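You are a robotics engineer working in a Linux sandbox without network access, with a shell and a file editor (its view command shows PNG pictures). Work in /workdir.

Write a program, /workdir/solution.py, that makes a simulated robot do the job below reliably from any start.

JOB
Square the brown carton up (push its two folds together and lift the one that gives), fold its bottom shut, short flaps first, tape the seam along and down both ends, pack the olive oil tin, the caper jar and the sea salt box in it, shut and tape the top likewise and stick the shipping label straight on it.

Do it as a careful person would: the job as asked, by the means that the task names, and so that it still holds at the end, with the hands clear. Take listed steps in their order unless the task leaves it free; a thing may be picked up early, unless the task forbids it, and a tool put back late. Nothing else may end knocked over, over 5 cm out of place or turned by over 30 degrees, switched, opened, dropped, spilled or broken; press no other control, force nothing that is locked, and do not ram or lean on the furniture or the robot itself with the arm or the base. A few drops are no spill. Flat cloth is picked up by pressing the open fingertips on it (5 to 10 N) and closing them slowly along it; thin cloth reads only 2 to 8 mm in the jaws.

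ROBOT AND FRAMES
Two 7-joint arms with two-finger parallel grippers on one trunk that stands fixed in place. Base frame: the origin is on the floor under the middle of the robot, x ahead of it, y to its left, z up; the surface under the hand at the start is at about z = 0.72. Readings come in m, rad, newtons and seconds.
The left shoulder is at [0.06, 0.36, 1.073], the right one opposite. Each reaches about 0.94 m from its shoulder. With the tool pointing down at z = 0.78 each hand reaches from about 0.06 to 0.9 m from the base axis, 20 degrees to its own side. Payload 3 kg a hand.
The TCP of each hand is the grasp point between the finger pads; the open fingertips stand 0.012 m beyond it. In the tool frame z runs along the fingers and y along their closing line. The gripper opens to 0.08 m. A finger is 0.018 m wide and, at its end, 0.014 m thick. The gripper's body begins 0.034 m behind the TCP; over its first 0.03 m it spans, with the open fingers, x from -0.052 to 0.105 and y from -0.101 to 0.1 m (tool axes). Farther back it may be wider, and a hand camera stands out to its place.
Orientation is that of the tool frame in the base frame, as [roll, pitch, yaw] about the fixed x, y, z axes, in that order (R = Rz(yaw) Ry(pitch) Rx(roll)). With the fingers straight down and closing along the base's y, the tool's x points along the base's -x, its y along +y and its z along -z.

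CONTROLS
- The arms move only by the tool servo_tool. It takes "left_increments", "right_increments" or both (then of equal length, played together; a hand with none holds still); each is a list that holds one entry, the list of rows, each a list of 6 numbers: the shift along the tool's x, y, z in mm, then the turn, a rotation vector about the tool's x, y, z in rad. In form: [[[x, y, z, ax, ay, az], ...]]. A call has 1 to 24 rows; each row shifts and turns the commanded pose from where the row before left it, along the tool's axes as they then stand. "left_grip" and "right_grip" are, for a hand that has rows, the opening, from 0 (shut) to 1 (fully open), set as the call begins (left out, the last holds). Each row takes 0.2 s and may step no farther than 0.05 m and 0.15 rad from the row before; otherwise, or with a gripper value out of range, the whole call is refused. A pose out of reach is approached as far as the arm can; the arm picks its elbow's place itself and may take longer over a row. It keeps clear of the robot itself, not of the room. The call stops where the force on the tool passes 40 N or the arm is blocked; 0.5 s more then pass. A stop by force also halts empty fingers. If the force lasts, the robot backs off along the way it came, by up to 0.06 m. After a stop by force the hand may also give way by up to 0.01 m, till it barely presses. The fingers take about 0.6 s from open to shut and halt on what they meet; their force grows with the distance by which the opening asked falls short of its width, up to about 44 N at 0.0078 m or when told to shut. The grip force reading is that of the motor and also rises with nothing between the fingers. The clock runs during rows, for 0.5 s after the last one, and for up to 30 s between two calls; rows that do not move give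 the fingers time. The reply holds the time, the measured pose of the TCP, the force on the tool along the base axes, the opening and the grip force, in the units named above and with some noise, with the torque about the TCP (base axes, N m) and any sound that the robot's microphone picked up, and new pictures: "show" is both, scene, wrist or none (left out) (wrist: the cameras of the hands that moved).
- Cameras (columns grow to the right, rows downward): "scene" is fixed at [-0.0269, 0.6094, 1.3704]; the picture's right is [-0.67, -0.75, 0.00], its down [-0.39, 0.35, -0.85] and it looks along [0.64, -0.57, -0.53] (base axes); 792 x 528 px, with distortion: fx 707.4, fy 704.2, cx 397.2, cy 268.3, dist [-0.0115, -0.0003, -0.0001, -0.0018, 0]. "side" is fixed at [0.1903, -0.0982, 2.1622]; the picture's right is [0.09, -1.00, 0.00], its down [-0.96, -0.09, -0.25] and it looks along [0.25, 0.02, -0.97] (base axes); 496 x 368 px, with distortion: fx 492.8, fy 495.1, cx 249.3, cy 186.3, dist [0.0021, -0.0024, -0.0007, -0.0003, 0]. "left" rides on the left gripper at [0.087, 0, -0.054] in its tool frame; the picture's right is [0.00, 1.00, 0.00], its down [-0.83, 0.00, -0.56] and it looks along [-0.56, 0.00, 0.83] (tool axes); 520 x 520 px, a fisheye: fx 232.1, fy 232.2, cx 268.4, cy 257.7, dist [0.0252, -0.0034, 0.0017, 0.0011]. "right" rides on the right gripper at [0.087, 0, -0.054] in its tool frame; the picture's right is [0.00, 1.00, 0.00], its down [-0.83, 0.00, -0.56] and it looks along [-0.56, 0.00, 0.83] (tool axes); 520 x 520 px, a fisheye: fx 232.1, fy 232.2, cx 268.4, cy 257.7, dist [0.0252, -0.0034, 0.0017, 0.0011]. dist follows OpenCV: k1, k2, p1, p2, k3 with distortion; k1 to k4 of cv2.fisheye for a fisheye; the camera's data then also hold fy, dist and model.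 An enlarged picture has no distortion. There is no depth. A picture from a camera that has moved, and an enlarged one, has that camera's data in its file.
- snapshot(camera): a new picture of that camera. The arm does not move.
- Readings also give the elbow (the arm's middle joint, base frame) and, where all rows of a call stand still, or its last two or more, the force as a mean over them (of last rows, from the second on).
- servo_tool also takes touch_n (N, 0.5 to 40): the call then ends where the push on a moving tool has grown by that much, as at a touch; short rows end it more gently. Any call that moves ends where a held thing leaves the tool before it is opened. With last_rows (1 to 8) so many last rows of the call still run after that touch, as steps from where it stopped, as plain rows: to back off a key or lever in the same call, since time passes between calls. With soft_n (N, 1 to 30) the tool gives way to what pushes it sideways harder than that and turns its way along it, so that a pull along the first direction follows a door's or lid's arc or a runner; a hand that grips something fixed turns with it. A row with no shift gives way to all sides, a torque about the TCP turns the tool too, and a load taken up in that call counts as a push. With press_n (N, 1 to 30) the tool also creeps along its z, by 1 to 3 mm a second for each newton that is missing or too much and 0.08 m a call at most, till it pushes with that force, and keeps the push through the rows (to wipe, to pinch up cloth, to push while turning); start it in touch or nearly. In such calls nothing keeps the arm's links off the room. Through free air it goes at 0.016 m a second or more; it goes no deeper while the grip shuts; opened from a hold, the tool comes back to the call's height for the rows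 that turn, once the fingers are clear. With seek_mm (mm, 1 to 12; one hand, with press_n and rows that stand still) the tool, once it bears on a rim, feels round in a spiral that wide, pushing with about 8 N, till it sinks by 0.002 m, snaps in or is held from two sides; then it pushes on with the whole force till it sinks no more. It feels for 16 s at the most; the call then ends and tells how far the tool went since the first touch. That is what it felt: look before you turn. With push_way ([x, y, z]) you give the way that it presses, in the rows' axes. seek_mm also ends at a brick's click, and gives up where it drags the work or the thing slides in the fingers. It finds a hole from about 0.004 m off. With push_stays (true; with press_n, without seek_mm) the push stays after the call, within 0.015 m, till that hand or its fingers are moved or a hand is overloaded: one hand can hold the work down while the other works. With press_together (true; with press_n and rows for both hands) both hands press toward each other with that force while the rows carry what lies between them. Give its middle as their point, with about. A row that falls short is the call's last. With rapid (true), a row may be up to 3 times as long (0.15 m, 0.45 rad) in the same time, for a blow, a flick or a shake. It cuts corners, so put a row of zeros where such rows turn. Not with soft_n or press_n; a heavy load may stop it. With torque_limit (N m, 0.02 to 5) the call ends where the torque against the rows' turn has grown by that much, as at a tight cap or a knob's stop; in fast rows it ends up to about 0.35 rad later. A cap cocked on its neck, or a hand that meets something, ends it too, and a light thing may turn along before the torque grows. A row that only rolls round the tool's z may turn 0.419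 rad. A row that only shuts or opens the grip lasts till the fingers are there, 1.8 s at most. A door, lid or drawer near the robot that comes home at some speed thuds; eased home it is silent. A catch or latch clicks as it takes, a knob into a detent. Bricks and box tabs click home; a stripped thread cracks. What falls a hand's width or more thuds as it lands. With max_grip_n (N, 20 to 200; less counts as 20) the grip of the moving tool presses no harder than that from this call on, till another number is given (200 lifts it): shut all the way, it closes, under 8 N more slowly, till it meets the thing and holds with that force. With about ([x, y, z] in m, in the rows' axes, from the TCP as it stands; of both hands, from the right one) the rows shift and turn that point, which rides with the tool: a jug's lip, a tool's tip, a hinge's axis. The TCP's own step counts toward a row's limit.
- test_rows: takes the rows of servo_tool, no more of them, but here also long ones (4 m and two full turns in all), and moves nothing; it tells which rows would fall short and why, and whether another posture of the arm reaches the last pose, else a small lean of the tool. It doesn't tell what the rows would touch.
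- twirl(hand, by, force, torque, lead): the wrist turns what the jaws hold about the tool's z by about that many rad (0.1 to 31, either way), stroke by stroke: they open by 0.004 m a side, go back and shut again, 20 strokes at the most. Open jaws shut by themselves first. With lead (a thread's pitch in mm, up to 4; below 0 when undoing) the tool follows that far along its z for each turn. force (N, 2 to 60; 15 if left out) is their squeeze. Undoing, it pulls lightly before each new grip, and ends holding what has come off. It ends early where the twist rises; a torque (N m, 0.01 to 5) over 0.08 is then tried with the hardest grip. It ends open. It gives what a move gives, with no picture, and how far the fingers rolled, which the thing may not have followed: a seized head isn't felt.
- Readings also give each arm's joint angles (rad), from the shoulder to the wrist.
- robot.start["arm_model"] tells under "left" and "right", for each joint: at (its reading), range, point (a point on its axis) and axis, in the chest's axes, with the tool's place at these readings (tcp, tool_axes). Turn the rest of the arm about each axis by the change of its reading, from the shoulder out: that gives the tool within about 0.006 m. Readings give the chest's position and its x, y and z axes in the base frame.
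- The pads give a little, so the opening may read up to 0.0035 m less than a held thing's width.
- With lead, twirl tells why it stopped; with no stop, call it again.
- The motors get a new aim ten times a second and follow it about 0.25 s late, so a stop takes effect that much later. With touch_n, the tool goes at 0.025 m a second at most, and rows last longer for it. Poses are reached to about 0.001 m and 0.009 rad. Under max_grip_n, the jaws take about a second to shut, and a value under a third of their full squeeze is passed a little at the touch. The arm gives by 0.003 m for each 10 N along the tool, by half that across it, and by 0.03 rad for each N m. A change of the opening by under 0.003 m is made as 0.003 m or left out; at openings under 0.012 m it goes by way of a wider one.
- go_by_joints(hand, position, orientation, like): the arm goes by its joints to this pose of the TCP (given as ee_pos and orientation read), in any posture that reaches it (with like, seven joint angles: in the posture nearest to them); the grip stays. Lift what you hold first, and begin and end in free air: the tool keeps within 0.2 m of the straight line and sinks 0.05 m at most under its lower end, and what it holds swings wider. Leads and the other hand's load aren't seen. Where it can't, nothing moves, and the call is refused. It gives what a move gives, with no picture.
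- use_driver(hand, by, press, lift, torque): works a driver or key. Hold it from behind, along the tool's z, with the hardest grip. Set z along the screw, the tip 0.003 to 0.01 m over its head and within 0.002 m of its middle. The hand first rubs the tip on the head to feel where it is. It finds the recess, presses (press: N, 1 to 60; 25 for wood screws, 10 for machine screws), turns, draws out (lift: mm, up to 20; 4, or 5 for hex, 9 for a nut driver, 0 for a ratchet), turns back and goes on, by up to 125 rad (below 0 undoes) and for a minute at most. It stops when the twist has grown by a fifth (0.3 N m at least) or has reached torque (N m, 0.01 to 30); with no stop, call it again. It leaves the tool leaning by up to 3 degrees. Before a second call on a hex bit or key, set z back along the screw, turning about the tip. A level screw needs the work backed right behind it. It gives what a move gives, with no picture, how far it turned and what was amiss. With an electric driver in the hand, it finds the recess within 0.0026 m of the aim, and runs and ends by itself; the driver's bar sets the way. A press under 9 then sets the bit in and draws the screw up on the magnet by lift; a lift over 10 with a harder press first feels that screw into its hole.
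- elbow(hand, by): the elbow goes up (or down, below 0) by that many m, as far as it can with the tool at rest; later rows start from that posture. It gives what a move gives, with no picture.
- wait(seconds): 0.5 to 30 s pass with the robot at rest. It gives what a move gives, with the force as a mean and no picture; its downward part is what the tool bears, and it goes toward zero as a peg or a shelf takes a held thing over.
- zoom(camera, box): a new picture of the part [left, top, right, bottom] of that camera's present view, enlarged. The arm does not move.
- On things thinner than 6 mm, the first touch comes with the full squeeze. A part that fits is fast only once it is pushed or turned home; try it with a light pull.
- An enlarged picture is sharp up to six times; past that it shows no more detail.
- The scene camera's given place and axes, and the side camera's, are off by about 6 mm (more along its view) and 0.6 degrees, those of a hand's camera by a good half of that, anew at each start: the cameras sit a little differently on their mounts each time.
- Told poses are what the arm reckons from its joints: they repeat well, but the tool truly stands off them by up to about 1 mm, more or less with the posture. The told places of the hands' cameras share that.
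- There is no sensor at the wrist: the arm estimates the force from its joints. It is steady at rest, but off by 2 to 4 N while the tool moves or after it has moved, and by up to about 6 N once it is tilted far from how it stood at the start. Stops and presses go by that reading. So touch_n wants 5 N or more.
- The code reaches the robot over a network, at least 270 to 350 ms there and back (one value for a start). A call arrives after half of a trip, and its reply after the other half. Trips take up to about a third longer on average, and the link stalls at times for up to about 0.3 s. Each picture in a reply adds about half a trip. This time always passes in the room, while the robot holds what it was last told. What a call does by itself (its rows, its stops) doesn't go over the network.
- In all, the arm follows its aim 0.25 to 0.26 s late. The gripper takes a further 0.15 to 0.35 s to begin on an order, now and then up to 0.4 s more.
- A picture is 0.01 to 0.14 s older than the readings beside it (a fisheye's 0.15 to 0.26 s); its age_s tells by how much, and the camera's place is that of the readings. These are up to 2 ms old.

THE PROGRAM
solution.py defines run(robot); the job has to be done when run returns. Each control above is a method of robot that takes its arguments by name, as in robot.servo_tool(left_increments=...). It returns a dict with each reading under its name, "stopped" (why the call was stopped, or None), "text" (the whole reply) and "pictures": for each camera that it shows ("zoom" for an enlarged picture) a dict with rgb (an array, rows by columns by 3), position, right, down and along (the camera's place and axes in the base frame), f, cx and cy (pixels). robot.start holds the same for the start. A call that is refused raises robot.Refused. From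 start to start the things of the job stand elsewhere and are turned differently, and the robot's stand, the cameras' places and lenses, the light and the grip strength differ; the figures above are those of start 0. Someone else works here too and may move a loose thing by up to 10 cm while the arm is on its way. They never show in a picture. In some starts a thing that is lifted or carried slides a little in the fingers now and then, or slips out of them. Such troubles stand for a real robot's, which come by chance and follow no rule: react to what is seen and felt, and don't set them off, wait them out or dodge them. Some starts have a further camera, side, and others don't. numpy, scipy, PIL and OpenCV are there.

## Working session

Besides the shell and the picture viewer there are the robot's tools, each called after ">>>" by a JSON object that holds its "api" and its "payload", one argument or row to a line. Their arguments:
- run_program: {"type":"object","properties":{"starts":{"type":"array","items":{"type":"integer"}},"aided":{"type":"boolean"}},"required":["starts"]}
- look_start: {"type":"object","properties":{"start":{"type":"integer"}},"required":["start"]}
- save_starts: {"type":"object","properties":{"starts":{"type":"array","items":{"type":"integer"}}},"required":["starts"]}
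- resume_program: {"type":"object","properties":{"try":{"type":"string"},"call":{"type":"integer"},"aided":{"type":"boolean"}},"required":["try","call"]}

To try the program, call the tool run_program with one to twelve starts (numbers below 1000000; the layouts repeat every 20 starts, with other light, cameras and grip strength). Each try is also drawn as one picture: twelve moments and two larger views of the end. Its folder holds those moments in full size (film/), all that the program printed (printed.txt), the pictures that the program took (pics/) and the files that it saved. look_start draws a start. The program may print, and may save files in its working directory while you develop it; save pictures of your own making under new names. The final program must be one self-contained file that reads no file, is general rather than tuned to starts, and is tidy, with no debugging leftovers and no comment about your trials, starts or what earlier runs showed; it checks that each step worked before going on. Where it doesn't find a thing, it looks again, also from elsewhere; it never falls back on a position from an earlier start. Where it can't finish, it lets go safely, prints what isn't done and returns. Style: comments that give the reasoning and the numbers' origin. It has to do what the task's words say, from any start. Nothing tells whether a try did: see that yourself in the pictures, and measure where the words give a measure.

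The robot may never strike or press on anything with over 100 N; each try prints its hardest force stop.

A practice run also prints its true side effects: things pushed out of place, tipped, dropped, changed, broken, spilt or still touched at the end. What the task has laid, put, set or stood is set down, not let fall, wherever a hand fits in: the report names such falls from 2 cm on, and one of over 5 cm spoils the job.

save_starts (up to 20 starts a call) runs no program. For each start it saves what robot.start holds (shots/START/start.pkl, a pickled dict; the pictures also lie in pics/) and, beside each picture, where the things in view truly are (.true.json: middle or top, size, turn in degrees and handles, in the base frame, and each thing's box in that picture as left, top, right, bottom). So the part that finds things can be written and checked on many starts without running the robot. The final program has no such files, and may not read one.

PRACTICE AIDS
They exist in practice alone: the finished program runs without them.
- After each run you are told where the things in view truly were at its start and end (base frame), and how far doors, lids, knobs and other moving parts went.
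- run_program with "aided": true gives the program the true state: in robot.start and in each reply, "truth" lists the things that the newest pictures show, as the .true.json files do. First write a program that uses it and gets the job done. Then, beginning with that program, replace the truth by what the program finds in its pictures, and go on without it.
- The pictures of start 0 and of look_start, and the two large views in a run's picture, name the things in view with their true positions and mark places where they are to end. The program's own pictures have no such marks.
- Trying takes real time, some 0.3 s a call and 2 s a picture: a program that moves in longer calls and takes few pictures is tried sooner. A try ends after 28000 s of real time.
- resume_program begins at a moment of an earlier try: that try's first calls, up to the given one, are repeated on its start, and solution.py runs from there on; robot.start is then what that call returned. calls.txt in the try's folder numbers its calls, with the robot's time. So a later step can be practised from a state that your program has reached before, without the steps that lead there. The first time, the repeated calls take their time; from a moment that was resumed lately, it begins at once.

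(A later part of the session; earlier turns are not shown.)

```bash
cd /workdir; ls; ls dev dev/src; wc -l dev/src/*; ls runs | tail -10; cat dev/B
```

```text
dev
pics
runs
shots
solution.py
start0
dev:
B
L
M
_r.py
aik.py
c1.py
c2.py
col.py
e1.py
e10.py
e11.py
e12.py
e13.py
e14.py
e15.py
e16.py
e17.py
e18.py
e19.py
e2.py
e20.py
e21.py
e22.py
e23.py
e24.py
e25.py
e26.py
e27.py
e28.py
e29.py
e3.py
e30.py
e31.py
e32.py
e33.py
e34.py
e35.py
e36.py
e37.py
e38.py
e39.py
e4.py
e40.py
e41.py
e42.py
e43.py
e5.py
e6.py
e7.py
e8.py
e9.py
k1.py
k2.py
k3.py
kin.py
lib0.py
lib1.py
lib2.py
lib3.py
lib4.py
mk.sh
ortho.py
p1.py
p2.py
p3.py
p4.py
p5.py
p6.py
rooms.pkl
s1.py
s2.py
s3.py
s4.py
s5.py
s6.py
s7.py
s8.py
s9.py
src
src_bak1
sub.py
t1.py
t2.py
t3.py
t4.py
t5.py
tab.py
v1.py
v2.py
v3.py
x1.py

dev/src:
a_base.py
b_arms.py
c_vision.py
d_poses.py
e_room.py
f_job.py
z_debug.py
   214 dev/src/a_base.py
   152 dev/src/b_arms.py
   360 dev/src/c_vision.py
   234 dev/src/d_poses.py
   346 dev/src/e_room.py
   700 dev/src/f_job.py
   110 dev/src/z_debug.py
  2116 total
059_start5
060_start5
061_start5
062_start5
063_start5
064_start5
065_start0
065_start1
065_start2
065_start3
#!/usr/bin/env python3
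"""B [run_dir_prefix stage] [last=N] [extra.py]: build the debug solution.py (optionally resuming at a stage)"""
import sys,glob,pickle,base64,zlib,os
src=''.join(open(f).read() for f in sorted(glob.glob('/workdir/dev/src/[a-fz]_*.py')))
a=[x for x in sys.argv[1:] if not x.startswith('last=') and not x.endswith('.py')]
for x in sys.argv[1:]:
    if x.startswith('last='): src+=f'\nLAST={x[5:]}\n'
    if x.endswith('.py'): src+='\n'+open('/workdir/dev/'+x).read()
if a:
    d=glob.glob(f'/workdir/runs/{a[0]}*')[0]; raw=open(f'{d}/state{a[1]}.pkl','rb').read()
    src+=f'\nRESUME={base64.b64encode(zlib.compress(raw))!r}\n'; print('resume',os.path.basename(d),'call',pickle.loads(raw)['n'])
compile(src,'s','exec'); open('/workdir/solution.py','w').write(src)
```

```bash
cd /workdir; cat dev/src/a_base.py dev/src/b_arms.py
```

```text
"""Square a flat carton, tape its bottom, pack it, tape its top and label it.

Everything is found with the two hand cameras, by fitting models made of blocks
to the edges in their pictures. Lengths are in m and angles in degrees. A pose
is a pair (position of the TCP, rotation matrix of the tool) in the base frame.
"""
import collections
import contextlib
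import itertools
import math

import cv2
import numpy as np
from scipy.spatial.transform import Rotation

LEFT, RIGHT = 'left', 'right'
HANDS = (LEFT, RIGHT)
SIDE = {LEFT: 1, RIGHT: -1}
X, Y, Z = np.eye(3)

# From the robot's description.
TABLE = 0.72
SHOULDER = {hand: np.array([0.06, 0.36 * SIDE[hand], 1.073]) for hand in HANDS}
TIP = 0.012                                 # fingertips beyond the TCP
OPEN = 0.08
LENS = np.array([0.087, 0.0, -0.054])       # hand camera, in tool axes
GAZE = np.array([-0.562, 0.0, 0.827])

# The carton, measured in rectified pictures: half its inside length and width,
# the height between the hinges of the long flaps, and the board.
HALF_L, HALF_W, HEIGHT = 0.105, 0.07, 0.101
FLAP, BOARD = 0.0705, 0.0037
SHORT_DROP = 0.004                          # the short flaps hinge that much lower
FLAP_INSET = 0.003                          # a flap is narrower than its wall by this a side
END = HALF_L + BOARD                        # outside of an end wall
RIM_UPRIGHT = TABLE + BOARD / 2 + HEIGHT    # upper hinges when it stands on its shut bottom
RIM_UPENDED = TABLE + FLAP + HEIGHT         # and when it stands on its open flaps

# The goods: length, width and height as they lie, and their colour's name.
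TIN, JAR, SALT = 'olive oil tin', 'caper jar', 'sea salt box'
GOODS = {TIN: (0.122, 0.054, 0.04), JAR: (0.052, 0.052, 0.065), SALT: (0.08, 0.054, 0.04)}
LABEL_L, LABEL_W, LABEL_Z = 0.114, 0.076, TABLE + 0.075


class Trouble(Exception):
    """A step did not work out; the message says what was seen or felt."""


# ---------------------------------------------------------------- geometry

def vec(*values):
    return np.array(values, float)


def unit(v):
    v = np.asarray(v, float)
    return v / np.linalg.norm(v, axis=-1, keepdims=True)


def rot(axis, degrees):
    return Rotation.from_rotvec(unit(axis) * math.radians(degrees)).as_matrix()


def frame(z, x):
    """The rotation with this z axis whose x axis lies nearest to x."""
    z = unit(z)
    x = unit(np.asarray(x, float) - z * np.dot(x, z))
    return np.column_stack([x, np.cross(z, x), z])


def down(yaw):
    """Fingers straight down; at yaw 0 the camera is on the robot's side."""
    return rot(Z, yaw) @ frame(-Z, -X)


def moved(pose, by):
    return pose[0] + by, pose[1]


def raised(pose, by):
    return moved(pose, Z * by)


def backed(pose, by):
    """The pose drawn back along the fingers."""
    return moved(pose, -pose[1][:, 2] * by)


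def wrap(angle, middle=0.0, period=360.0):
    return (angle - middle + period / 2) % period - period / 2 + middle


class Place:
    """A level frame: an origin and a turn about the vertical."""

    def __init__(self, x, y, yaw, z=TABLE):
        self.origin, self.yaw, self.axes = vec(x, y, z), float(yaw), rot(Z, yaw)
        self.x, self.y = self.axes[:, 0], self.axes[:, 1]

    def at(self, x, y, z=0.0):
        return self.origin + self.axes @ vec(x, y, z)

    def local(self, points):
        return (np.asarray(points) - self.origin) @ self.axes

    def spread(self, points):
        return self.origin + np.asarray(points) @ self.axes.T

    def level(self, z):
        return Place(*self.origin[:2], self.yaw, z)

    def shifted(self, x, y, turn=0.0):
        return Place(*self.at(x, y)[:2], self.yaw + turn, self.origin[2])

    @property
    def numbers(self):
        return vec(*self.origin[:2], self.yaw)

    def apart(self, other):
        return float(np.linalg.norm((self.origin - other.origin)[:2]))


# ---------------------------------------------------------------- models
# A model is an array of blocks; a block is a corner and its three edges.

def cuboid(middle, size, axes=np.eye(3)):
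    edges = (axes * size).T
    return np.array([[np.asarray(middle) - edges.sum(0) / 2, *edges]])


def disc(middle, radius, thickness, axes=np.eye(3)):
    """Eight bars across one another make a sixteen-sided disc."""
    size = (2 * radius * 0.994, 2 * radius * math.tan(math.pi / 16), thickness)
    return np.vstack([cuboid(middle, size, axes @ rot(Z, 22.5 * k)) for k in range(8)])


def placed(blocks, axes, origin):
    blocks = blocks @ axes.T
    blocks[:, 0] += origin
    return blocks


def carton_blocks(skew, upper, lower):
    """The carton about its middle, x along its length and z along its walls.

    skew shears the +y wall toward +x. upper and lower hold the inward bends of
    the flaps on the walls at +x, +y, -x and -y.
    """
    shear = vec(math.sin(math.radians(skew)), math.cos(math.radians(skew)), 0) * HALF_W
    corners = [X * HALF_L - shear, X * HALF_L + shear, -X * HALF_L + shear, -X * HALF_L - shear]
    blocks = []
    for k, corner in enumerate(corners):
        span = corners[(k + 1) % 4] - corner
        along = unit(span)
        out = vec(along[1], -along[0], 0)
        half = HEIGHT / 2 - (0 if k % 2 else SHORT_DROP)
        blocks.append([corner - Z * half, span, out * BOARD, Z * 2 * half])
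        for up, bend in ((Z, math.radians(upper[k])), (-Z, math.radians(lower[k]))):
            face = out * math.cos(bend) + up * math.sin(bend)
            reach = up * math.cos(bend) - out * math.sin(bend)
            hinge = corner + along * FLAP_INSET + up * half + (out - face) * BOARD / 2
            blocks.append([hinge, span - along * 2 * FLAP_INSET, face * BOARD, reach * FLAP])
    return np.array(blocks)


def lying_carton(p):
    """p: x, y, yaw and the rise of the short walls (2 degrees when flat).

    x, y is the middle of the long wall that lies on the table; yaw points along
    the walls, from the bottom flaps to the top flaps. The fold that gives is on
    the right.
    """
    rise = math.radians(p[3])
    axes = np.column_stack([-Y, Z, -X])
    middle = vec(0, -HALF_W * math.cos(rise), BOARD + HALF_W * math.sin(rise))
    blocks = placed(carton_blocks(90 - p[3], (0,) * 4, (0,) * 4), axes, middle)
    return placed(blocks, rot(Z, p[2]), vec(p[0], p[1], TABLE))


def standing_carton(rim, lower):
    """The model for p: x, y, yaw, skew and the four upper flaps' bends."""
    def model(p):
        return placed(carton_blocks(p[3], p[4:8], (lower,) * 4), rot(Z, p[2]), vec(p[0], p[1], rim - HEIGHT / 2))
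    return model


def carton_on_end(p):
    """p: x, y, yaw of the carton that lies on an end wall, open toward -x, and its flaps' bends."""
    return placed(carton_blocks(0, p[3:7], (90,) * 4), rot(Z, p[2]) @ rot(Y, -90), vec(p[0], p[1], TABLE + END))


# The gun in its own frame: origin in the middle of the handle, x toward the
# nose, z up as it lies on the table. Measured in rectified pictures.
GUN_Z = TABLE + 0.029
GUN_ROLL = vec(0.1215, 0.0255, 0)
GUN_ROLLER, ROLLER_R = vec(0.225, -0.032, 0), 0.012
GUN_RED = np.vstack([cuboid((0, 0, 0), (0.127, 0.02, 0.028)), disc(GUN_ROLL + Z * 0.024, 0.0375, 0.004)])


def gun_model(p):
    return placed(GUN_RED, rot(Z, p[2]), vec(p[0], p[1], GUN_Z))


def label_model(z):
    """The model for p: x, y and the yaw of the label's length."""
    return lambda p: cuboid((p[0], p[1], z), (LABEL_L, LABEL_W, 0.0004), rot(Z, p[2]))


def good_model(name, size, floor=TABLE):
    """The model for p: x, y, yaw. Of the jar only the lid has a colour of its own."""
    if name == JAR:
        return lambda p: disc((p[0], p[1], floor + size[2] - 0.006), 0.025, 0.012)
    return lambda p: cuboid((p[0], p[1], floor + size[2] / 2), size, rot(Z, p[2]))


# ---------------------------------------------------------------- the arms

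# Elbow up and every joint in the middle of its range. The arms pick their own
# postures and drift toward their limits, so they return to this between steps.
EASY_POSTURE = {LEFT: (0.5, 0, 0, 2, 0, 1.1, 0), RIGHT: (0, 0, 0, 2, 0, 1.1, 0)}
EASY_YAW = {LEFT: -80, RIGHT: 60}           # the middle of each wrist's range over the table
CLEAR = 1.1                                 # a TCP this high clears everything on the table
FAST, SLOW, CREEP = 0.045, 0.014, 0.004     # m a row; a hard thing met at SLOW takes some 60 N


def lean_of(turn):
    """The shortest turn that takes fingers pointing down to where these point."""
    axis = np.cross(-Z, turn[:, 2])
    sine = np.linalg.norm(axis)
    return axis * (math.atan2(sine, -turn[2, 2]) / sine if sine > 1e-9 else 0)


def yaw_of(hand, turn):
    level = Rotation.from_rotvec(-lean_of(turn)).as_matrix() @ turn @ down(0).T
    return wrap(math.degrees(math.atan2(level[1, 0], level[0, 0])), EASY_YAW[hand])


def route(hand, start, end):
    """Poses from start to end that turn the wrist the way round that its joint allows."""
    yaws, leans = [yaw_of(hand, pose[1]) for pose in (start, end)], [lean_of(pose[1]) for pose in (start, end)]
    count = int((abs(yaws[1] - yaws[0]) + math.degrees(np.linalg.norm(leans[1] - leans[0]))) / 7.5) + 1
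    return [(start[0] + (end[0] - start[0]) * k,
             Rotation.from_rotvec(leans[0] + (leans[1] - leans[0]) * k).as_matrix()
             @ down(yaws[0] + (yaws[1] - yaws[0]) * k)) for k in np.linspace(0, 1, count + 1)[1:]]


def within_reach(hand, pose):
    """The wrist lies 0.207 m behind the TCP and 0.088 m to the side, and at most 0.719 m from the shoulder."""
    flange = pose[0] - pose[1][:, 2] * 0.207 - SHOULDER[hand]
    along = flange @ pose[1][:, 2]
    stretch = math.hypot(along, math.sqrt(max(flange @ flange - along ** 2, 0)) - 0.088)
    bearing = math.degrees(math.atan2(flange[1], flange[0]))
    # The last joint turns 164 degrees either way from a hand yawed by 45 degrees.
    return stretch < 0.7 and abs(yaw_of(hand, pose[1]) - bearing + 45 * SIDE[hand]) < 155


class Arms:
    """Moves the hands through poses of the base frame and keeps the last readings."""

    def __init__(self, robot):
        self.robot, self.reading, self.heard = robot, {}, ''
        self.call('wait', seconds=0.5)
        self.aim = {hand: self.pose(hand) for hand in HANDS}

    def call(self, control, **arguments):
        try:
            reply = getattr(self.robot, control)(**arguments)
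        except self.robot.Refused as refusal:
            raise Trouble(f'{control} was refused: {refusal}') from None
        self.reading.update(reply)
        self.heard += ''.join(line for line in reply['text'].splitlines() if line.startswith('heard'))
        return reply

    def pose(self, hand):
        return (np.array(self.reading[hand + '_ee_pos']),
                Rotation.from_euler('xyz', self.reading[hand + '_orientation']).as_matrix())

    def opening(self, hand):
        return self.reading[hand + '_opening']

    def force(self, hand):
        return np.array(self.reading[hand + '_contact_force'])

    def rows(self, hand, poses):
        return [[[*map(float, a[1].T @ (b[0] - a[0]) * 1000), *map(float, Rotation.from_matrix(a[1].T @ b[1]).as_rotvec())]
                 for a, b in zip([self.aim[hand], *poses], poses)]]

    def can(self, hand, poses):
        """Whether the arm would get through these poses, 24 at most."""
        return 'fall short' not in self.call('test_rows', **{hand + '_increments': self.rows(hand, poses)})['text']

    def move(self, step=FAST, turn=0.14, grip=None, rest=0, **options):
        """Take left and/or right through a pose or a list of poses, in straight lines and in step.

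        step and turn limit a row, grip is the opening of the moving hands and rest adds still rows.
        """
        ways = {hand: options.pop(hand) for hand in HANDS if hand in options}
        ways = {hand: [self.aim[hand], *(way if isinstance(way, list) else [way])] for hand, way in ways.items()}
        legs = max(len(way) for way in ways.values())
        paths = {hand: [] for hand in ways}
        for leg in range(1, legs):
            spans = {}
            for hand, way in ways.items():
                start, end = way[min(leg - 1, len(way) - 1)], way[min(leg, len(way) - 1)]
                spans[hand] = start, end[0] - start[0], Rotation.from_matrix(start[1].T @ end[1]).as_rotvec()
            count = max(1, *(math.ceil(max(np.linalg.norm(shift) / step, np.linalg.norm(twist) / turn) - 1e-6)
                             for _, shift, twist in spans.values()))
            for hand, (start, shift, twist) in spans.items():
                paths[hand] += [(start[0] + shift * k, start[1] @ Rotation.from_rotvec(twist * k).as_matrix())
                                for k in np.arange(1, count + 1) / count]
        paths = {hand: path + path[-1:] * rest for hand, path in paths.items()}
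        total = max(len(path) for path in paths.values())
        for first in range(0, total, 24):
            arguments = dict(options)
            for hand, path in paths.items():
                arguments[hand + '_increments'] = self.rows(hand, path[first:first + 24])
                if grip is not None:
                    arguments[hand + '_grip'] = min(1.0, grip / OPEN)
            reply = self.call('servo_tool', **arguments)
            short = 'out of reach' in reply['text']
            for hand, path in paths.items():
                # After a stop or a row that fell short the robot goes on from where it is.
                self.aim[hand] = self.pose(hand) if reply['stopped'] or short else path[first:first + 24][-1]
            if short or (reply['stopped'] and 'touch_n' not in options):
                raise Trouble(reply['stopped'] or 'a pose was out of reach')
            if reply['stopped']:
                break
        return reply

    def go(self, **options):
        """Like move, for long ways through free air."""
        for hand in HANDS:
            if hand in options:
                poses = options[hand] if isinstance(options[hand], list) else [options[hand]]
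                options[hand] = [p for a, b in zip([self.aim[hand], *poses], poses) for p in route(hand, a, b)]
        return self.move(**options)

    def both(self, poses, values, **options):
        """Move the left hand through poses(1, value) and the right through poses(-1, value)."""
        return self.move(**{hand: [poses(SIDE[hand], value) for value in values] for hand in HANDS}, **options)

    def grip(self, hand, opening, **options):
        """Four still rows cover the fingers' delay and their travel."""
        self.move(grip=opening, rest=3, **{hand: self.aim[hand]}, **options)
        return self.opening(hand)

    def rise(self, *hands):
        low = {hand: raised(self.aim[hand], CLEAR - self.aim[hand][0][2]) for hand in hands
               if self.aim[hand][0][2] < CLEAR - 0.02}
        if low:
            self.move(**low)

    def ease(self, hand, pose):
        """Go to a high pose in an easy posture."""
        self.rise(hand)
        try:
            self.call('go_by_joints', hand=hand, position=[*map(float, pose[0])], like=[*EASY_POSTURE[hand]],
                      orientation=[*map(float, Rotation.from_matrix(pose[1]).as_euler('xyz'))])
            self.aim[hand] = self.pose(hand)
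        except Trouble:
            self.go(**{hand: pose})

    def park(self, hand):
        """Out of the other arm's way."""
        self.ease(hand, (vec(0.45, 0.25, CLEAR), down(-60)) if hand == LEFT else (vec(0.45, -0.65, CLEAR), down(20)))
```

```bash
cd /workdir; cat dev/src/c_vision.py
```

```text
# ---------------------------------------------------------------- pictures

# Colours as hue, its tolerance, and least and greatest saturation in the plane
# (log red/green, log blue/green), with white at the origin. Light and shade
# leave these alone, and the table's blue tells each camera's colour cast.
TABLE_CHROMA = (-0.18, 0.13)
TINTS = {'table': (144, 28, 0.13, 0.38), 'card': (-59, 16, 0.29, 0.66), 'tape': (-59, 16, 0.6, 9),
         'red': (-5, 16, 0.6, 9),
         TIN: (-120, 35, 0.18, 9), JAR: (39, 20, 0.4, 9), SALT: (140, 18, 0.45, 9)}
GOOD_TINTS = {TIN: TIN, JAR: JAR, SALT: (SALT, 'white')}


def ramp(value, middle, width):
    return np.clip(0.5 + (value - middle) / width, 0, 1)


class Eye:
    """What is learned about a hand camera: its colour cast and how it sits on its mount."""

    def __init__(self, rgb):
        seen = rgb[60:300, 100:420].reshape(-1, 3) + 3.0
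        chroma = np.log(seen[:, ::2] / seen[:, 1:2])
        middle = vec(*TABLE_CHROMA)
        for radius in (0.2, 0.12, 0.08, 0.08):      # climb to the table's cluster
            near = np.linalg.norm(chroma - middle, axis=1) < radius
            if not near.any():
                raise Trouble('the table is not in view')
            middle = np.median(chroma[near], axis=0)
        self.cast = (middle - TABLE_CHROMA).astype(np.float32)
        self.table_level = float(np.median(seen[near, 1]))
        self.mount = np.zeros(6)                    # shift and turn, in the camera's axes


class View:
    """A fisheye picture with its place in the room."""

    def __init__(self, picture, eye):
        self.picture, self.eye, self.tints = picture, eye, {}
        self.rgb = cv2.GaussianBlur(picture['rgb'].astype(np.float32), (0, 0), 0.6)
        smooth = cv2.GaussianBlur(self.rgb, (0, 0), 0.7) + 3
        a, b = np.moveaxis(np.log(smooth[..., ::2] / smooth[..., 1:2]) - eye.cast, -1, 0)
        self.hue, self.saturation = np.degrees(np.arctan2(b, a)), np.hypot(a, b)
        self.level = smooth[..., 1] / eye.table_level
        self.settle()

    def settle(self):
        told = np.array([self.picture[key] for key in ('right', 'down', 'along')]).T
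        self.position = self.picture['position'] + told @ self.eye.mount[:3]
        self.axes = told @ Rotation.from_rotvec(self.eye.mount[3:]).as_matrix()

    def tint(self, name):
        """From 0 to 1 for each pixel: how well it has this colour, or one of these."""
        if name not in self.tints:
            if isinstance(name, tuple):
                match = np.max([self.tint(one) for one in name], axis=0)
            elif name == 'white':
                match = ramp(-self.saturation, -0.13, 0.06) * ramp(self.level, 1.1, 0.2)
            else:
                hue, spread, least, most = TINTS[name]
                match = (ramp(-abs(wrap(self.hue - hue)), -spread, 8)
                         * ramp(self.saturation, least, 0.06) * ramp(-self.saturation, -most, 0.1))
            self.tints[name] = match.astype(np.float32)
        return self.tints[name]

    def project(self, points):
        """Pixels of these points, and whether each lies in the free part of the picture."""
        c = self.picture
        x, y, z = np.moveaxis((points - self.position) @ self.axes, -1, 0)
        across = np.hypot(x, y) + 1e-12
        angle = np.arctan2(across, z)
        scale = angle * np.polyval([*c['dist'][::-1], 1], angle ** 2) / across
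        u, v = c['f'] * x * scale + c['cx'], c['fy'] * y * scale + c['cy']
        # The image circle ends at 62 degrees; the hand's own fingers begin 15 degrees under the middle.
        return np.stack([u, v], -1).astype(np.float32), (angle < 1.05) & (y * scale < 0.26)

    def sample(self, image, points):
        """The image's values at an array of points, rows by columns by 3."""
        pixels, free = self.project(points)
        return cv2.remap(image, pixels[..., 0], pixels[..., 1], cv2.INTER_LINEAR), free


def first_hit(blocks, origin, rays):
    """How far each ray runs till it meets a block."""
    inverse = np.linalg.inv(blocks[:, 1:])
    start = np.einsum('bi,bij->bj', origin - blocks[:, 0], inverse)
    way = np.einsum('ri,bij->rbj', rays, inverse)
    way[abs(way) < 1e-9] = 1e-9
    a, b = -start / way, (1 - start) / way
    enter, leave = np.minimum(a, b).max(-1), np.maximum(a, b).min(-1)
    return np.where((enter < leave) & (enter > 0), enter, np.inf).min(1)


class Outline:
    """Points on those edges of a model that a view sees against something behind."""

    def __init__(self, blocks, view, spacing=0.006):
        eye = np.einsum('bi,bij->bj', view.position - blocks[:, 0], np.linalg.inv(blocks[:, 1:]))
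        facing = np.stack([eye < 0, eye > 1], -1)
        index, local, way = [], [], []
        for b, k, s, t in itertools.product(range(len(blocks)), range(3), (0, 1), (0, 1)):
            i, j = (k + 1) % 3, (k + 2) % 3
            count = int(np.linalg.norm(blocks[b, k + 1]) / spacing)
            if count and facing[b, i, s] != facing[b, j, t]:
                spots = np.zeros((count, 3))
                spots[:, i], spots[:, j], spots[:, k] = s, t, (np.arange(count) + 0.5) / count
                index += [b] * count
                local += [*spots]
                way += [blocks[b, k + 1]] * count
        self.index, self.local = np.array(index), np.array(local)
        points = self.points(blocks)
        sight = points - view.position
        distance = np.linalg.norm(sight, axis=1)
        out = unit(np.cross(way, sight))
        middles = blocks[:, 0] + blocks[:, 1:].sum(1) / 2
        out *= np.sign(((points - middles[self.index]) * out).sum(1))[:, None]
        pixel = distance / view.picture['f']
        behind = first_hit(blocks, view.position, unit(sight + out * pixel[:, None] * 1.5)) - distance
        keep = (behind > 0.006) & view.project(points)[1]
        self.index, self.local, self.out = self.index[keep], self.local[keep], out[keep]
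        self.pixel, self.bare = pixel[keep], np.isinf(behind[keep])

    def points(self, blocks):
        own = blocks[self.index]
        return own[:, 0] + np.einsum('ni,nij->nj', self.local, own[:, 1:])

    def search(self, blocks, view, tint, reach):
        """For each point, how many pixels farther out the picture has its edge, and how clearly."""
        steps = np.arange(-reach - 3, reach + 3.1, 0.5)
        line = self.points(blocks)[:, None] + (self.out * self.pixel[:, None])[:, None] * steps[:, None]
        colour, own = view.sample(view.rgb, line)[0], view.sample(view.tint(tint), line)[0]
        slope = np.linalg.norm(colour[:, 2:] - colour[:, :-2], axis=-1)
        before, at, after = slope[:, 4:-6], slope[:, 5:-5], slope[:, 6:-4]
        contrast = at / (colour[:, 6:-6].mean(-1) + 25)
        # The thing's colour has to lie inside the edge and, on the bare outline, not outside it.
        clear = np.clip(contrast / 0.12, 0, 1) ** 2 * own[:, 1:-11] * (1 - 0.8 * self.bare[:, None] * own[:, 11:-1])
        clear *= (at >= before) & (at > after)
        best = np.argmax(clear * np.sqrt(contrast) * np.exp(-(steps[6:-6] / reach) ** 2), axis=1)
        pick = np.arange(len(best)), best
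        bend = np.minimum(before[pick] - 2 * at[pick] + after[pick], -1e-6)
        return steps[6:-6][best] + np.clip((before[pick] - after[pick]) / bend / 4, -0.25, 0.25), clear[pick]


def fit(model, guess, spread, views, tint, calibrate=False, reaches=(12, 8, 5, 3, 2, 2)):
    """Pull the model's edges onto those in the pictures; returns its numbers and the share that agree.

    spread is how far each number may be from the guess. With calibrate, the
    mounts of the cameras are fitted too (told to be off by about 3 mm and 0.35 degrees).
    """
    eyes = list(dict.fromkeys(view.eye for view in views)) if calibrate else []
    count = len(guess)
    prior = np.concatenate([guess, np.zeros(6 * len(eyes))])
    scale = np.concatenate([spread, np.tile([0.003] * 3 + [0.005] * 3, len(eyes))])
    numbers = np.concatenate([guess, *(eye.mount for eye in eyes)]).astype(float)
    agree = 0.0
    for reach in reaches:
        blocks = model(numbers[:count])
        nudged = [model(numbers[:count] + step * 1e-3) for step in np.diag(spread)]
        slopes, misses, weights = [], [], []
        for view in views:
            outline = Outline(blocks, view)
            if not len(outline.index):
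                continue
            miss, weight = outline.search(blocks, view, tint, reach)
            points, out = outline.points(blocks), outline.out / outline.pixel[:, None]
            slope = np.zeros((len(points), len(numbers)))
            slope[:, :count] = np.stack([((outline.points(b) - points) * out).sum(1) * 1e3 for b in nudged], 1)
            if calibrate:
                k = count + 6 * eyes.index(view.eye)
                lever = np.cross(points - view.position, out)
                slope[:, k:k + 6] = -np.hstack([out @ view.axes, lever @ view.axes]) * scale[k:k + 6]
            slopes, misses, weights = slopes + [slope], misses + [miss], weights + [weight]
        if not slopes:
            return numbers[:count], 0.0
        slope, miss, weight = np.vstack(slopes), np.concatenate(misses), np.concatenate(weights)
        step = np.zeros(len(numbers))
        for tolerance in (reach, reach / 2, reach / 3, reach / 3):
            # Neighbouring points err together, so each counts for a quarter.
            robust = weight / (1 + ((miss - slope @ step) / tolerance) ** 2) ** 2 / 4
            step = np.linalg.solve(slope.T @ (slope * robust[:, None]) + np.eye(len(step)),
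                                   slope.T @ (miss * robust) + (prior - numbers) / scale)
        numbers += step * scale
        agree = float(np.mean((abs(miss - slope @ step) < 1.3) & (weight > 0.2)))
        for k, eye in enumerate(eyes):
            eye.mount = numbers[count + 6 * k:count + 6 * k + 6].copy()
        for view in views:
            view.settle()
    return numbers[:count], agree


# The room from above, in squares of 2 mm: all that the arms can reach on the table.
GRID = 0.002
PLAN_X, PLAN_Y = np.arange(0.1, 1.15, GRID), np.arange(-0.85, 0.55, GRID)


def from_above(view, tint, z):
    """Where on the level z the view shows that colour, rows along x and columns along y."""
    points = np.stack([*np.meshgrid(PLAN_X, PLAN_Y, indexing='ij'), np.full((len(PLAN_X), len(PLAN_Y)), z)], -1)
    match, free = view.sample(view.tint(tint), points)
    return ((match > 0.5) & free).astype(np.uint8)


def patches(view, tint, z, close=0.008, least=0.0004):
    """The patches of a colour on the level z, each as its outline's points."""
    size = int(close / GRID) | 1
    mask = cv2.morphologyEx(from_above(view, tint, z), cv2.MORPH_CLOSE, np.ones((size, size)))
    mask = cv2.morphologyEx(mask, cv2.MORPH_OPEN, np.ones((3, 3)))
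    outlines = cv2.findContours(mask, cv2.RETR_EXTERNAL, cv2.CHAIN_APPROX_NONE)[0]
    return [np.column_stack([PLAN_X[o[:, 0, 1]], PLAN_Y[o[:, 0, 0]]]).astype(np.float32)
            for o in outlines if cv2.contourArea(o) * GRID ** 2 > least]


def rectangle(points):
    """x, y, the yaw of the longer side, length and width of the least rectangle round the points."""
    (x, y), (a, b), yaw = cv2.minAreaRect(points * 1000)
    return x / 1000, y / 1000, wrap(yaw if a > b else yaw + 90, period=180), max(a, b) / 1000, min(a, b) / 1000


def best_fit(tries, views, tint, spread, least):
    """Of several (model, guess) pairs the fit that agrees best, as (numbers, model), or None."""
    results = [(*fit(model, guess, spread, views, tint), model) for model, guess in tries]
    numbers, agree, model = max(results, key=lambda result: result[1], default=(None, 0, None))
    return (numbers, model) if agree > least else None


def find_table(views):
    """The x of the table's front edge and the y of its left and right edges."""
    blue = np.max([from_above(view, 'table', TABLE) for view in views], axis=0)
    blue = cv2.morphologyEx(blue, cv2.MORPH_OPEN, np.ones((3, 3)))
    count, labels, stats, _ = cv2.connectedComponentsWithStats(blue)
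    if count < 2:
        raise Trouble('the table is not in view')
    blue = labels == 1 + np.argmax(stats[1:, cv2.CC_STAT_AREA])
    columns = blue[:, blue.any(0)]
    front = float(np.percentile(PLAN_X[columns.argmax(0)], 25))
    rows = blue[(PLAN_X > front + 0.02) & (PLAN_X < front + 0.4)]
    rows = rows[rows.any(1)]
    return (front, float(np.percentile(PLAN_Y[::-1][rows[:, ::-1].argmax(1)], 75)),
            float(np.percentile(PLAN_Y[rows.argmax(1)], 25)))


def find_flat_carton(views, on_table):
    tries = []
    for view in views:
        for patch in patches(view, 'card', TABLE + 0.008, least=0.03):
            x, y, yaw, length, width = rectangle(patch)
            if on_table(x, y):
                middle = Place(x, y, wrap(yaw + 90, period=180)).shifted(0, HALF_W)
                tries.append((lying_carton, vec(*middle.numbers, 2)))
    found = best_fit(tries, views, 'card', (0.02, 0.02, 5, 0.1), 0.6)
    return found and Place(*found[0][:3])


def find_gun(views, on_table):
    """The gun shows two red patches: the round hub and the long handle."""
    tries = []
    for view in views:
        shapes = [rectangle(patch) for patch in patches(view, 'red', GUN_Z + 0.02)]
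        for hub, handle in itertools.permutations([s for s in shapes if on_table(*s[:2])], 2):
            way = vec(*hub[:2]) - handle[:2]
            if hub[4] > 0.06 and handle[3] > 0.09 and abs(np.linalg.norm(way) - np.linalg.norm(GUN_ROLL)) < 0.025:
                yaw = math.degrees(math.atan2(way[1], way[0]) - math.atan2(GUN_ROLL[1], GUN_ROLL[0]))
                tries.append((gun_model, Place(*hub[:2], yaw).shifted(*-GUN_ROLL[:2]).numbers))
    found = best_fit(tries, views, 'red', (0.01, 0.01, 5), 0.5)
    return found and Place(*found[0], GUN_Z)


def find_label(views, where, z=LABEL_Z):
    tries = []
    for view in views:
        for patch in patches(view, 'white', z, close=0.012, least=0.004):
            x, y, yaw, length, width = rectangle(patch)
            if where(x, y) and abs(length - LABEL_L) < 0.02 and abs(width - LABEL_W) < 0.02:
                tries.append((label_model(z), vec(x, y, yaw)))
    found = best_fit(tries, views, 'white', (0.01, 0.01, 5), 0.5)
    return found and Place(*found[0], z)


def find_good(name, views, on_table):
    size = GOODS[name]
    tries = []
    for view in views:
        for patch in patches(view, name, TABLE + size[2] - 0.004, close=0.016, least=0.001):
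            x, y, yaw, length, width = rectangle(patch)
            if on_table(x, y):
                # The salt box's blue leaves out a white band along one side.
                sides = (-0.008, 0.008) if name == SALT else (0,)
                tries += [(good_model(name, size), Place(x, y, yaw).shifted(0, side).numbers) for side in sides]
    found = best_fit(tries, views, GOOD_TINTS[name], (0.01, 0.01, 10), 0.35)
    place = found and Place(*found[0])
    if place and name == TIN:
        # Its x is to point to the brass spout.
        ends = np.array([[place.at(s * x, 0, 0.025) for x in (0.066, 0.068, 0.07)] for s in (1, -1)])
        colours = np.sum([view.sample(view.rgb, ends)[0] for view in views], axis=(0, 2)) + 1
        place = place.shifted(0, 0, 180 * np.argmax(colours[:, 0] / colours[:, 2]))
    return place


def refit(model, place, tint, first, close):
    """The place from the view that found it and a close one; None if by the close one it is not there any more."""
    numbers, agree = fit(model, place.numbers, (0.005, 0.005, 4), [close], tint)
    if agree < 0.3 or Place(*numbers).apart(place) > 0.012:
        return None
    return Place(*fit(model, numbers, (0.005, 0.005, 4), [first, close], tint, reaches=(5, 3, 2, 2))[0], place.origin[2])


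def likeliest(model, shape, near, views):
    """Where within 0.18 m and 90 degrees of a place the carton of this shape lies best inside its colour."""
    cloud = dots(model(vec(0, 0, 0, *shape)), 0.02)
    cloud = cloud[::len(cloud) // 200]
    shifts = np.array([(x, y, 0) for x, y in around(near, 0.18, 0.015)])
    scores = {}
    for yaw in near.yaw + np.arange(-81, 91, 9):
        points = shifts[:, None] + cloud @ rot(Z, yaw).T
        score = sum(np.where(free, match, 0.5).mean(1) for match, free in
                    (view.sample(view.tint(('card', 'tape')), points) for view in views))
        scores[score.max()] = vec(*shifts[score.argmax(), :2], yaw, *shape)
    return scores[max(scores)]


def lies_in(name, box, views):
    """Whether 3 square cm of a good's colour show through the carton's opening."""
    ticks = np.stack(np.meshgrid(np.arange(-HALF_L, HALF_L, GRID), np.arange(-HALF_W, HALF_W, GRID), 0), -1)[:, :, 0]
    return any((view.sample(view.tint(name), box.spread(ticks))[0] > 0.5).sum() * GRID ** 2 > 0.0003 for view in views)


def tape_cover(box, views):
    """The share of the seam that is taped, and how far the tape runs down the far and the near end.

    The first view sees the far end and the second the near one. Tape is twice
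    as saturated as the card beside it, except where it glares.
    """
    def taped(view, line):
        across = np.array([[box.at(x, y, z) for y in (-0.012, 0, 0.012, -0.045, 0.045)] for x, z in line])
        saturation = view.sample(view.saturation.astype(np.float32), across)[0]
        return saturation[:, :3].mean(1) > 1.3 * saturation[:, 3:].mean(1)

    seam = [(x, BOARD) for x in np.linspace(-0.1, 0.1, 41)]
    depths = np.arange(0.006, 0.07, 0.002)
    legs = [taped(view, [(s * END, -depth) for depth in depths]) for view, s in zip(views, (1, -1))]
    return (np.max([taped(view, seam) for view in views], axis=0).mean(),
            *(BOARD + depths[np.argmin([*leg[:-1], False])] for leg in legs))


def find_leaflet(view, room):
    """The x of the foot of the leaflet that leans at the back of the table, and the y of its two ends."""
    white = from_above(view, 'white', TABLE)
    white[:, (PLAN_Y > room.left - 0.02) | (PLAN_Y < room.right - 0.02)] = 0
    white[PLAN_X < room.front + 0.2] = 0
    white = cv2.morphologyEx(white, cv2.MORPH_CLOSE, np.ones((3, 3)))
    # Only the leaflet is white over 0.16 m across; the label is narrower.
    white = cv2.morphologyEx(white, cv2.MORPH_OPEN, np.ones((1, int(0.16 / GRID))))
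    columns = white.any(0)
    if columns.sum() * GRID < 0.2:
        return None
    y, x = PLAN_Y[columns], PLAN_X[white[:, columns].argmax(0)]
    foot = x < np.percentile(x, 30) + 0.03
    # It is 0.42 m wide; the feeder may hide its left end.
    return float(np.percentile(x[foot], 5)), float(max(y[foot].max(), y[foot].min() + 0.42)), float(y[foot].min())
```

```bash
cd /workdir; cat dev/src/d_poses.py
```

```text
# ---------------------------------------------------------------- how the hands meet the carton
# A standing carton is given as a Place: the middle of its rim (the upper hinges
# of the long flaps), x along the seam. s is +1 or -1 for the wall at +y or -y
# (long flaps) or at +x or -x (short flaps). A flap's bend counts inward.

def touching(turn, point, normal, opening=0.0, toward=None):
    """The pose whose fingertips just meet the plane through point; with toward, only the finger on that side."""
    tips = np.array([(x, s * (opening / 2 + y), TIP) for s in (1, -1) for x in (-0.009, 0.009) for y in (0, 0.014)])
    if toward is not None:
        tips = tips[tips[:, 1] * (turn[:, 1] @ toward) > 0]
    tips = tips @ turn.T
    middle = tips.mean(0)
    return point - middle + normal * (middle @ normal - (tips @ normal).min()), turn


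def leaning(place, s, lean):
    """Fingers down, closing along the place's x, leaning out toward s * y, the camera on that side too."""
    return place.axes @ rot(X, -s * lean) @ frame(-Z, s * Y)


def long_flap(box, s, bend):
    """The hinge of a long flap, its outer normal and its direction."""
    turn = box.axes @ rot(X, s * bend)
    return box.at(0, s * HALF_W), turn @ (s * Y), turn @ Z


def short_flap(box, s, bend, aside):
    turn = box.axes @ rot(Y, -s * bend)
    return box.at(s * HALF_L, aside, -SHORT_DROP), turn @ (s * X), turn @ Z


def vantage(point, azimuth, out=0.12, up=0.236, lean=18):
    """A hand whose camera looks at the point from that side, over its own fingers."""
    place = Place(*point[:2], azimuth, point[2])
    return place.at(out, 0, up), place.axes @ rot(Y, lean) @ frame(-Z, X)


def sliding(flat, s, aside, swing, z=0.0):
    """An open hand on the flat carton; 2.5 mm into its surface, which is higher on the right, make 6 N."""
    point = flat.at(0, s * 0.115 - HALF_W + aside, TIP + (0.007 if s > 0 else 0.01) + z)
    return point, rot(Z, swing) @ leaning(flat, s, 0)


# While the carton rises both hands drift to the right by this much, which keeps the left one off the goods.
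SQUARE_DRIFT = 0.07


def drift(rise):
    return np.interp(rise, [8, 40], [0, SQUARE_DRIFT])


def at_fold(flat, s, lean, y, z):
    """The inner corners of the fingertips at a fold of the lying carton."""
    turn = leaning(flat, s, lean)
    return flat.at(0, y, z) - turn @ vec(-0.009, 0, TIP), turn


def squaring(flat, rise, slack=0.0):
    """Both hands' poses when the short walls have risen by this much.

    Past 60 degrees the left wall would meet the hand's body, so from 56 on the
    left hand lifts its fold and the carton rocks over its right bottom edge. That
    hand leans only once the drift is over, for the lean brings its tips down to
    the table. The arms give 0.5 mm a newton: 11 mm of squeeze is the 20 N that
    let the right fingers lift their fold at first.
    """
    wall = math.radians(np.interp(rise, [0, 56, 72], [0, 56, 62]))
    rock = math.radians(rise) - wall
    squeeze = np.interp(rise, [8, 14, 25, 60, 90, 125], [0.011, 0.006, 0.003, 0.002, 0.002, 0.001]) - slack
    corner = -HALF_L - drift(rise)
    left = at_fold(flat, 1, np.interp(rise, [42, 56, 66], [0, 9, 14]),
                   corner + 2 * HALF_L * math.cos(rock) + 0.003 * math.sin(math.radians(rise)) - squeeze,
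                   (2 * HALF_L - 0.003) * math.sin(rock) + 0.0037)
    right = at_fold(flat, -1, np.interp(rise, [20, 60], [8, 0]),
                    corner - 2 * HALF_W * math.cos(wall) - 0.004 * math.sin(math.radians(min(rise, 90))) + squeeze,
                    (2 * HALF_W - 0.005) * math.sin(wall) + 0.004)
    return left, right


def level_pinch(place, point, swing):
    """The left hand level, its jaws one above the other and its camera on the left, at a level flap."""
    return point, place.axes @ rot(Z, swing) @ frame(X, Y)


def upright_pinch(box, s):
    return box.at(0, s * (HALF_W + BOARD / 2), FLAP - 0.018), box.axes @ down(180)


def short_push(box, s, bend, away=0.0):
    """The inner finger of an open hand on the outside of a short flap.

    It stands 10 mm toward the corner that is too wide, so that the flap, as it
    comes down between the long walls, wedges the carton square.
    """
    hinge, normal, way = short_flap(box, s, bend, s * 0.01)
    reach = np.interp(bend, [90, 120, 150], [0.055, 0.05, 0.044])
    turn = box.axes @ rot(Y, s * 25) @ frame(-Z, -s * Y)
    return touching(turn, hinge + normal * (BOARD + away) + way * reach, normal, OPEN, -s * box.x)


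def short_press(box, s, bend, lift=0.0):
    """The shut fingers' end on the top edge of a short flap; near its shut position on its face."""
    hinge, normal, way = short_flap(box, s, bend, 0.02)
    lean = np.interp(bend, [0, 25, 60, 90], [20, 30, 25, 15])
    turn = box.axes @ rot(Y, s * lean) @ frame(-Z, Y)
    if bend + lean < 85:
        position = hinge + normal * BOARD + way * (FLAP - SHORT_DROP) - turn[:, 2] * TIP
    else:
        position = touching(turn, hinge + normal * BOARD + way * np.interp(bend, [60, 80], [0.06, 0.052]), normal)[0]
    return position + Z * (lift - np.interp(bend, [15, 40, 70], [0.003, 0.002, 0.001])), turn


def long_press(box, s, bend, lift=0.0):
    """The fingers' ends on a long flap.

    A push from the side would slide the empty carton, so there they bear on the
    flap's top edge from above and hold it by friction. The two hands lean
    apart, the left one less: its wrist would pass through straight and flip.
    """
    hinge, normal, way = long_flap(box, s, bend)
    lean = np.interp(bend, [0, 25, 38, 80], [20, 28, 28, 30] if s > 0 else [20, 35, 42, 58])
    turn = leaning(box, s, lean)
    empty = box.origin[2] > RIM_UPRIGHT + 0.01
    if empty and bend + lean < 90:
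        depth = np.interp(bend, [15, 40, 70], [0.005, 0.003, 0.001])
        return hinge + normal * BOARD + way * FLAP + turn @ vec(0.003, 0, -TIP) + Z * (lift - depth), turn
    reach = np.interp(bend + lean, [90, 115], [0.066, 0.056]) if empty else 0.056
    position = touching(turn, hinge + normal * BOARD + way * reach, normal)[0]
    return position + normal * (lift if bend < 45 else 0) + Z * (lift - np.interp(bend, [70, 90], [0.001, 0.002])), turn


def hold_short(box, z, x=0.0, tilt=0.0):
    """The open left hand with a finger on each short flap, close to the left long flap."""
    return touching(box.axes @ rot(X, -8) @ rot(Y, tilt) @ frame(-Z, Y), box.at(x, 0.028, z), Z, OPEN)


def hold_long(box, z):
    """The open left hand with a finger on each long flap, leaning away from the right arm's way."""
    return touching(box.axes @ rot(Z, -48) @ rot(Y, -42) @ frame(-Z, X), box.at(-0.04, 0, BOARD + z), Z, OPEN)


def hold_side(box, z):
    """The open left hand on the left rim, clear of the tape."""
    return touching(leaning(box, 1, 35), box.at(0, 0.055, BOARD + z), Z, OPEN)


def at_wall(box, s, gap, lean, opening, x=0.0, z=-0.025):
    return touching(leaning(box, s, lean), box.at(x, s * (HALF_W + BOARD + gap), z), s * box.y, opening)


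def nudging(box, s, gap):
    return at_wall(box, s, gap, 30 if box.origin[2] > RIM_UPRIGHT + 0.01 else 15, OPEN)


def clamping(box, s, gap):
    """Nearly level, so that the fingers' ends bear on the wall: their sides are too smooth to hold it."""
    return at_wall(box, s, gap, 82, 0.05, x=-0.055, z=-0.02)


def splaying(box, s, bend, away=0.0):
    """The fingers on the inside of a long flap that is bent outward (below 0)."""
    hinge, normal, way = long_flap(box, s, bend)
    point = hinge + way * np.interp(bend, [-150, -90], [0.045, 0.055]) - normal * away
    return touching(leaning(box, s, np.interp(bend, [-90, -20], [3, 20])), point, -normal, 0.06)


def unsplaying(box, s, bend, away=0.0):
    """The side of the fingers at the edge of a splayed long flap; once it is up, their tips on its outside."""
    hinge, normal, way = long_flap(box, s, bend)
    turn = leaning(box, s, 25)
    if bend < -25:
        return hinge + way * FLAP + normal * BOARD + turn[:, 0] * (0.009 + away), turn
    return touching(turn, hinge + way * 0.058 + normal * (BOARD + away), normal, 0.06)


def quarter_turn(start, end):
    """Middles and turns of a carton that is lifted, tipped away from the robot by 90 degrees and lowered.

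    start and end are Places at its middle. Midway that is 0.22 m up: its corners
    hang 0.135 m under it and have to pass over the label feeder.
    """
    way = [(start.origin + Z * 0.02, np.eye(3))]
    for share in np.linspace(0, 1, 16):
        middle = start.origin + (end.origin - start.origin) * share
        middle[2] = TABLE + 0.22
        way.append((middle, rot(Z, start.yaw + (end.yaw - start.yaw) * share) @ rot(Y, 90 * share) @ start.axes.T))
    return way + [(end.origin + Z * 0.012, way[-1][1])]


def carried(pose, about, way):
    return [(middle + turn @ (pose[0] - about), turn @ pose[1]) for middle, turn in way]


# The gun is taken from above where its handle ends at the roll, near its centre of weight.
GUN_GRIP = vec(0.04, 0, 0.002)
GUN_GRASP = GUN_GRIP, down(0)


def gun_at(box, x, z, lean):
    """The gun's frame with its roller's axis at x along the seam and z over the shut flaps.

    At lean 0 its nose points straight down; a greater lean tips the handle toward the robot.
    """
    axes = box.axes @ rot(Y, -lean) @ np.column_stack([-Z, X, -Y])
    return box.at(x, 0, BOARD + z) - axes @ GUN_ROLLER, axes


def holding(thing, grasp):
    """The hand's pose that puts a thing, gripped so, at this pose."""
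    return thing[0] + thing[1] @ grasp[0], thing[1] @ grasp[1]


def top_grip(place, z, lean, roll=0):
    """The fingertips at the height z over a place, closing across its x, the camera toward +x."""
    turn = place.axes @ rot(X, roll) @ rot(Y, lean) @ frame(-Z, X)
    return place.level(z).origin - turn[:, 2] * TIP, turn


def label_pinch(place, x, y, z, pitch=35):
    """The left hand's fingertips at a point of the place, pointing along its x and pitched down."""
    turn = place.axes @ rot(Y, pitch) @ frame(X, Y)
    return place.at(x, y, z) - turn[:, 2] * TIP, turn


def label_way(label):
    """The hand's way to the label's near end, and back with the label.

    Pinched 20 mm in at a pitch of 35 degrees, its end bends up by 12 mm.
    """
    def at(x, z):
        return label_pinch(label, x - LABEL_L / 2 + 0.02, 0, z + 0.012)
    return ([at(-0.04, 0.03), at(-0.04, -0.006), at(-0.004, -0.006), at(0, 0)],
            [at(-0.01, 0.004), at(-0.03, 0.015), at(-0.06, 0.04), at(-0.08, 0.13)])
```

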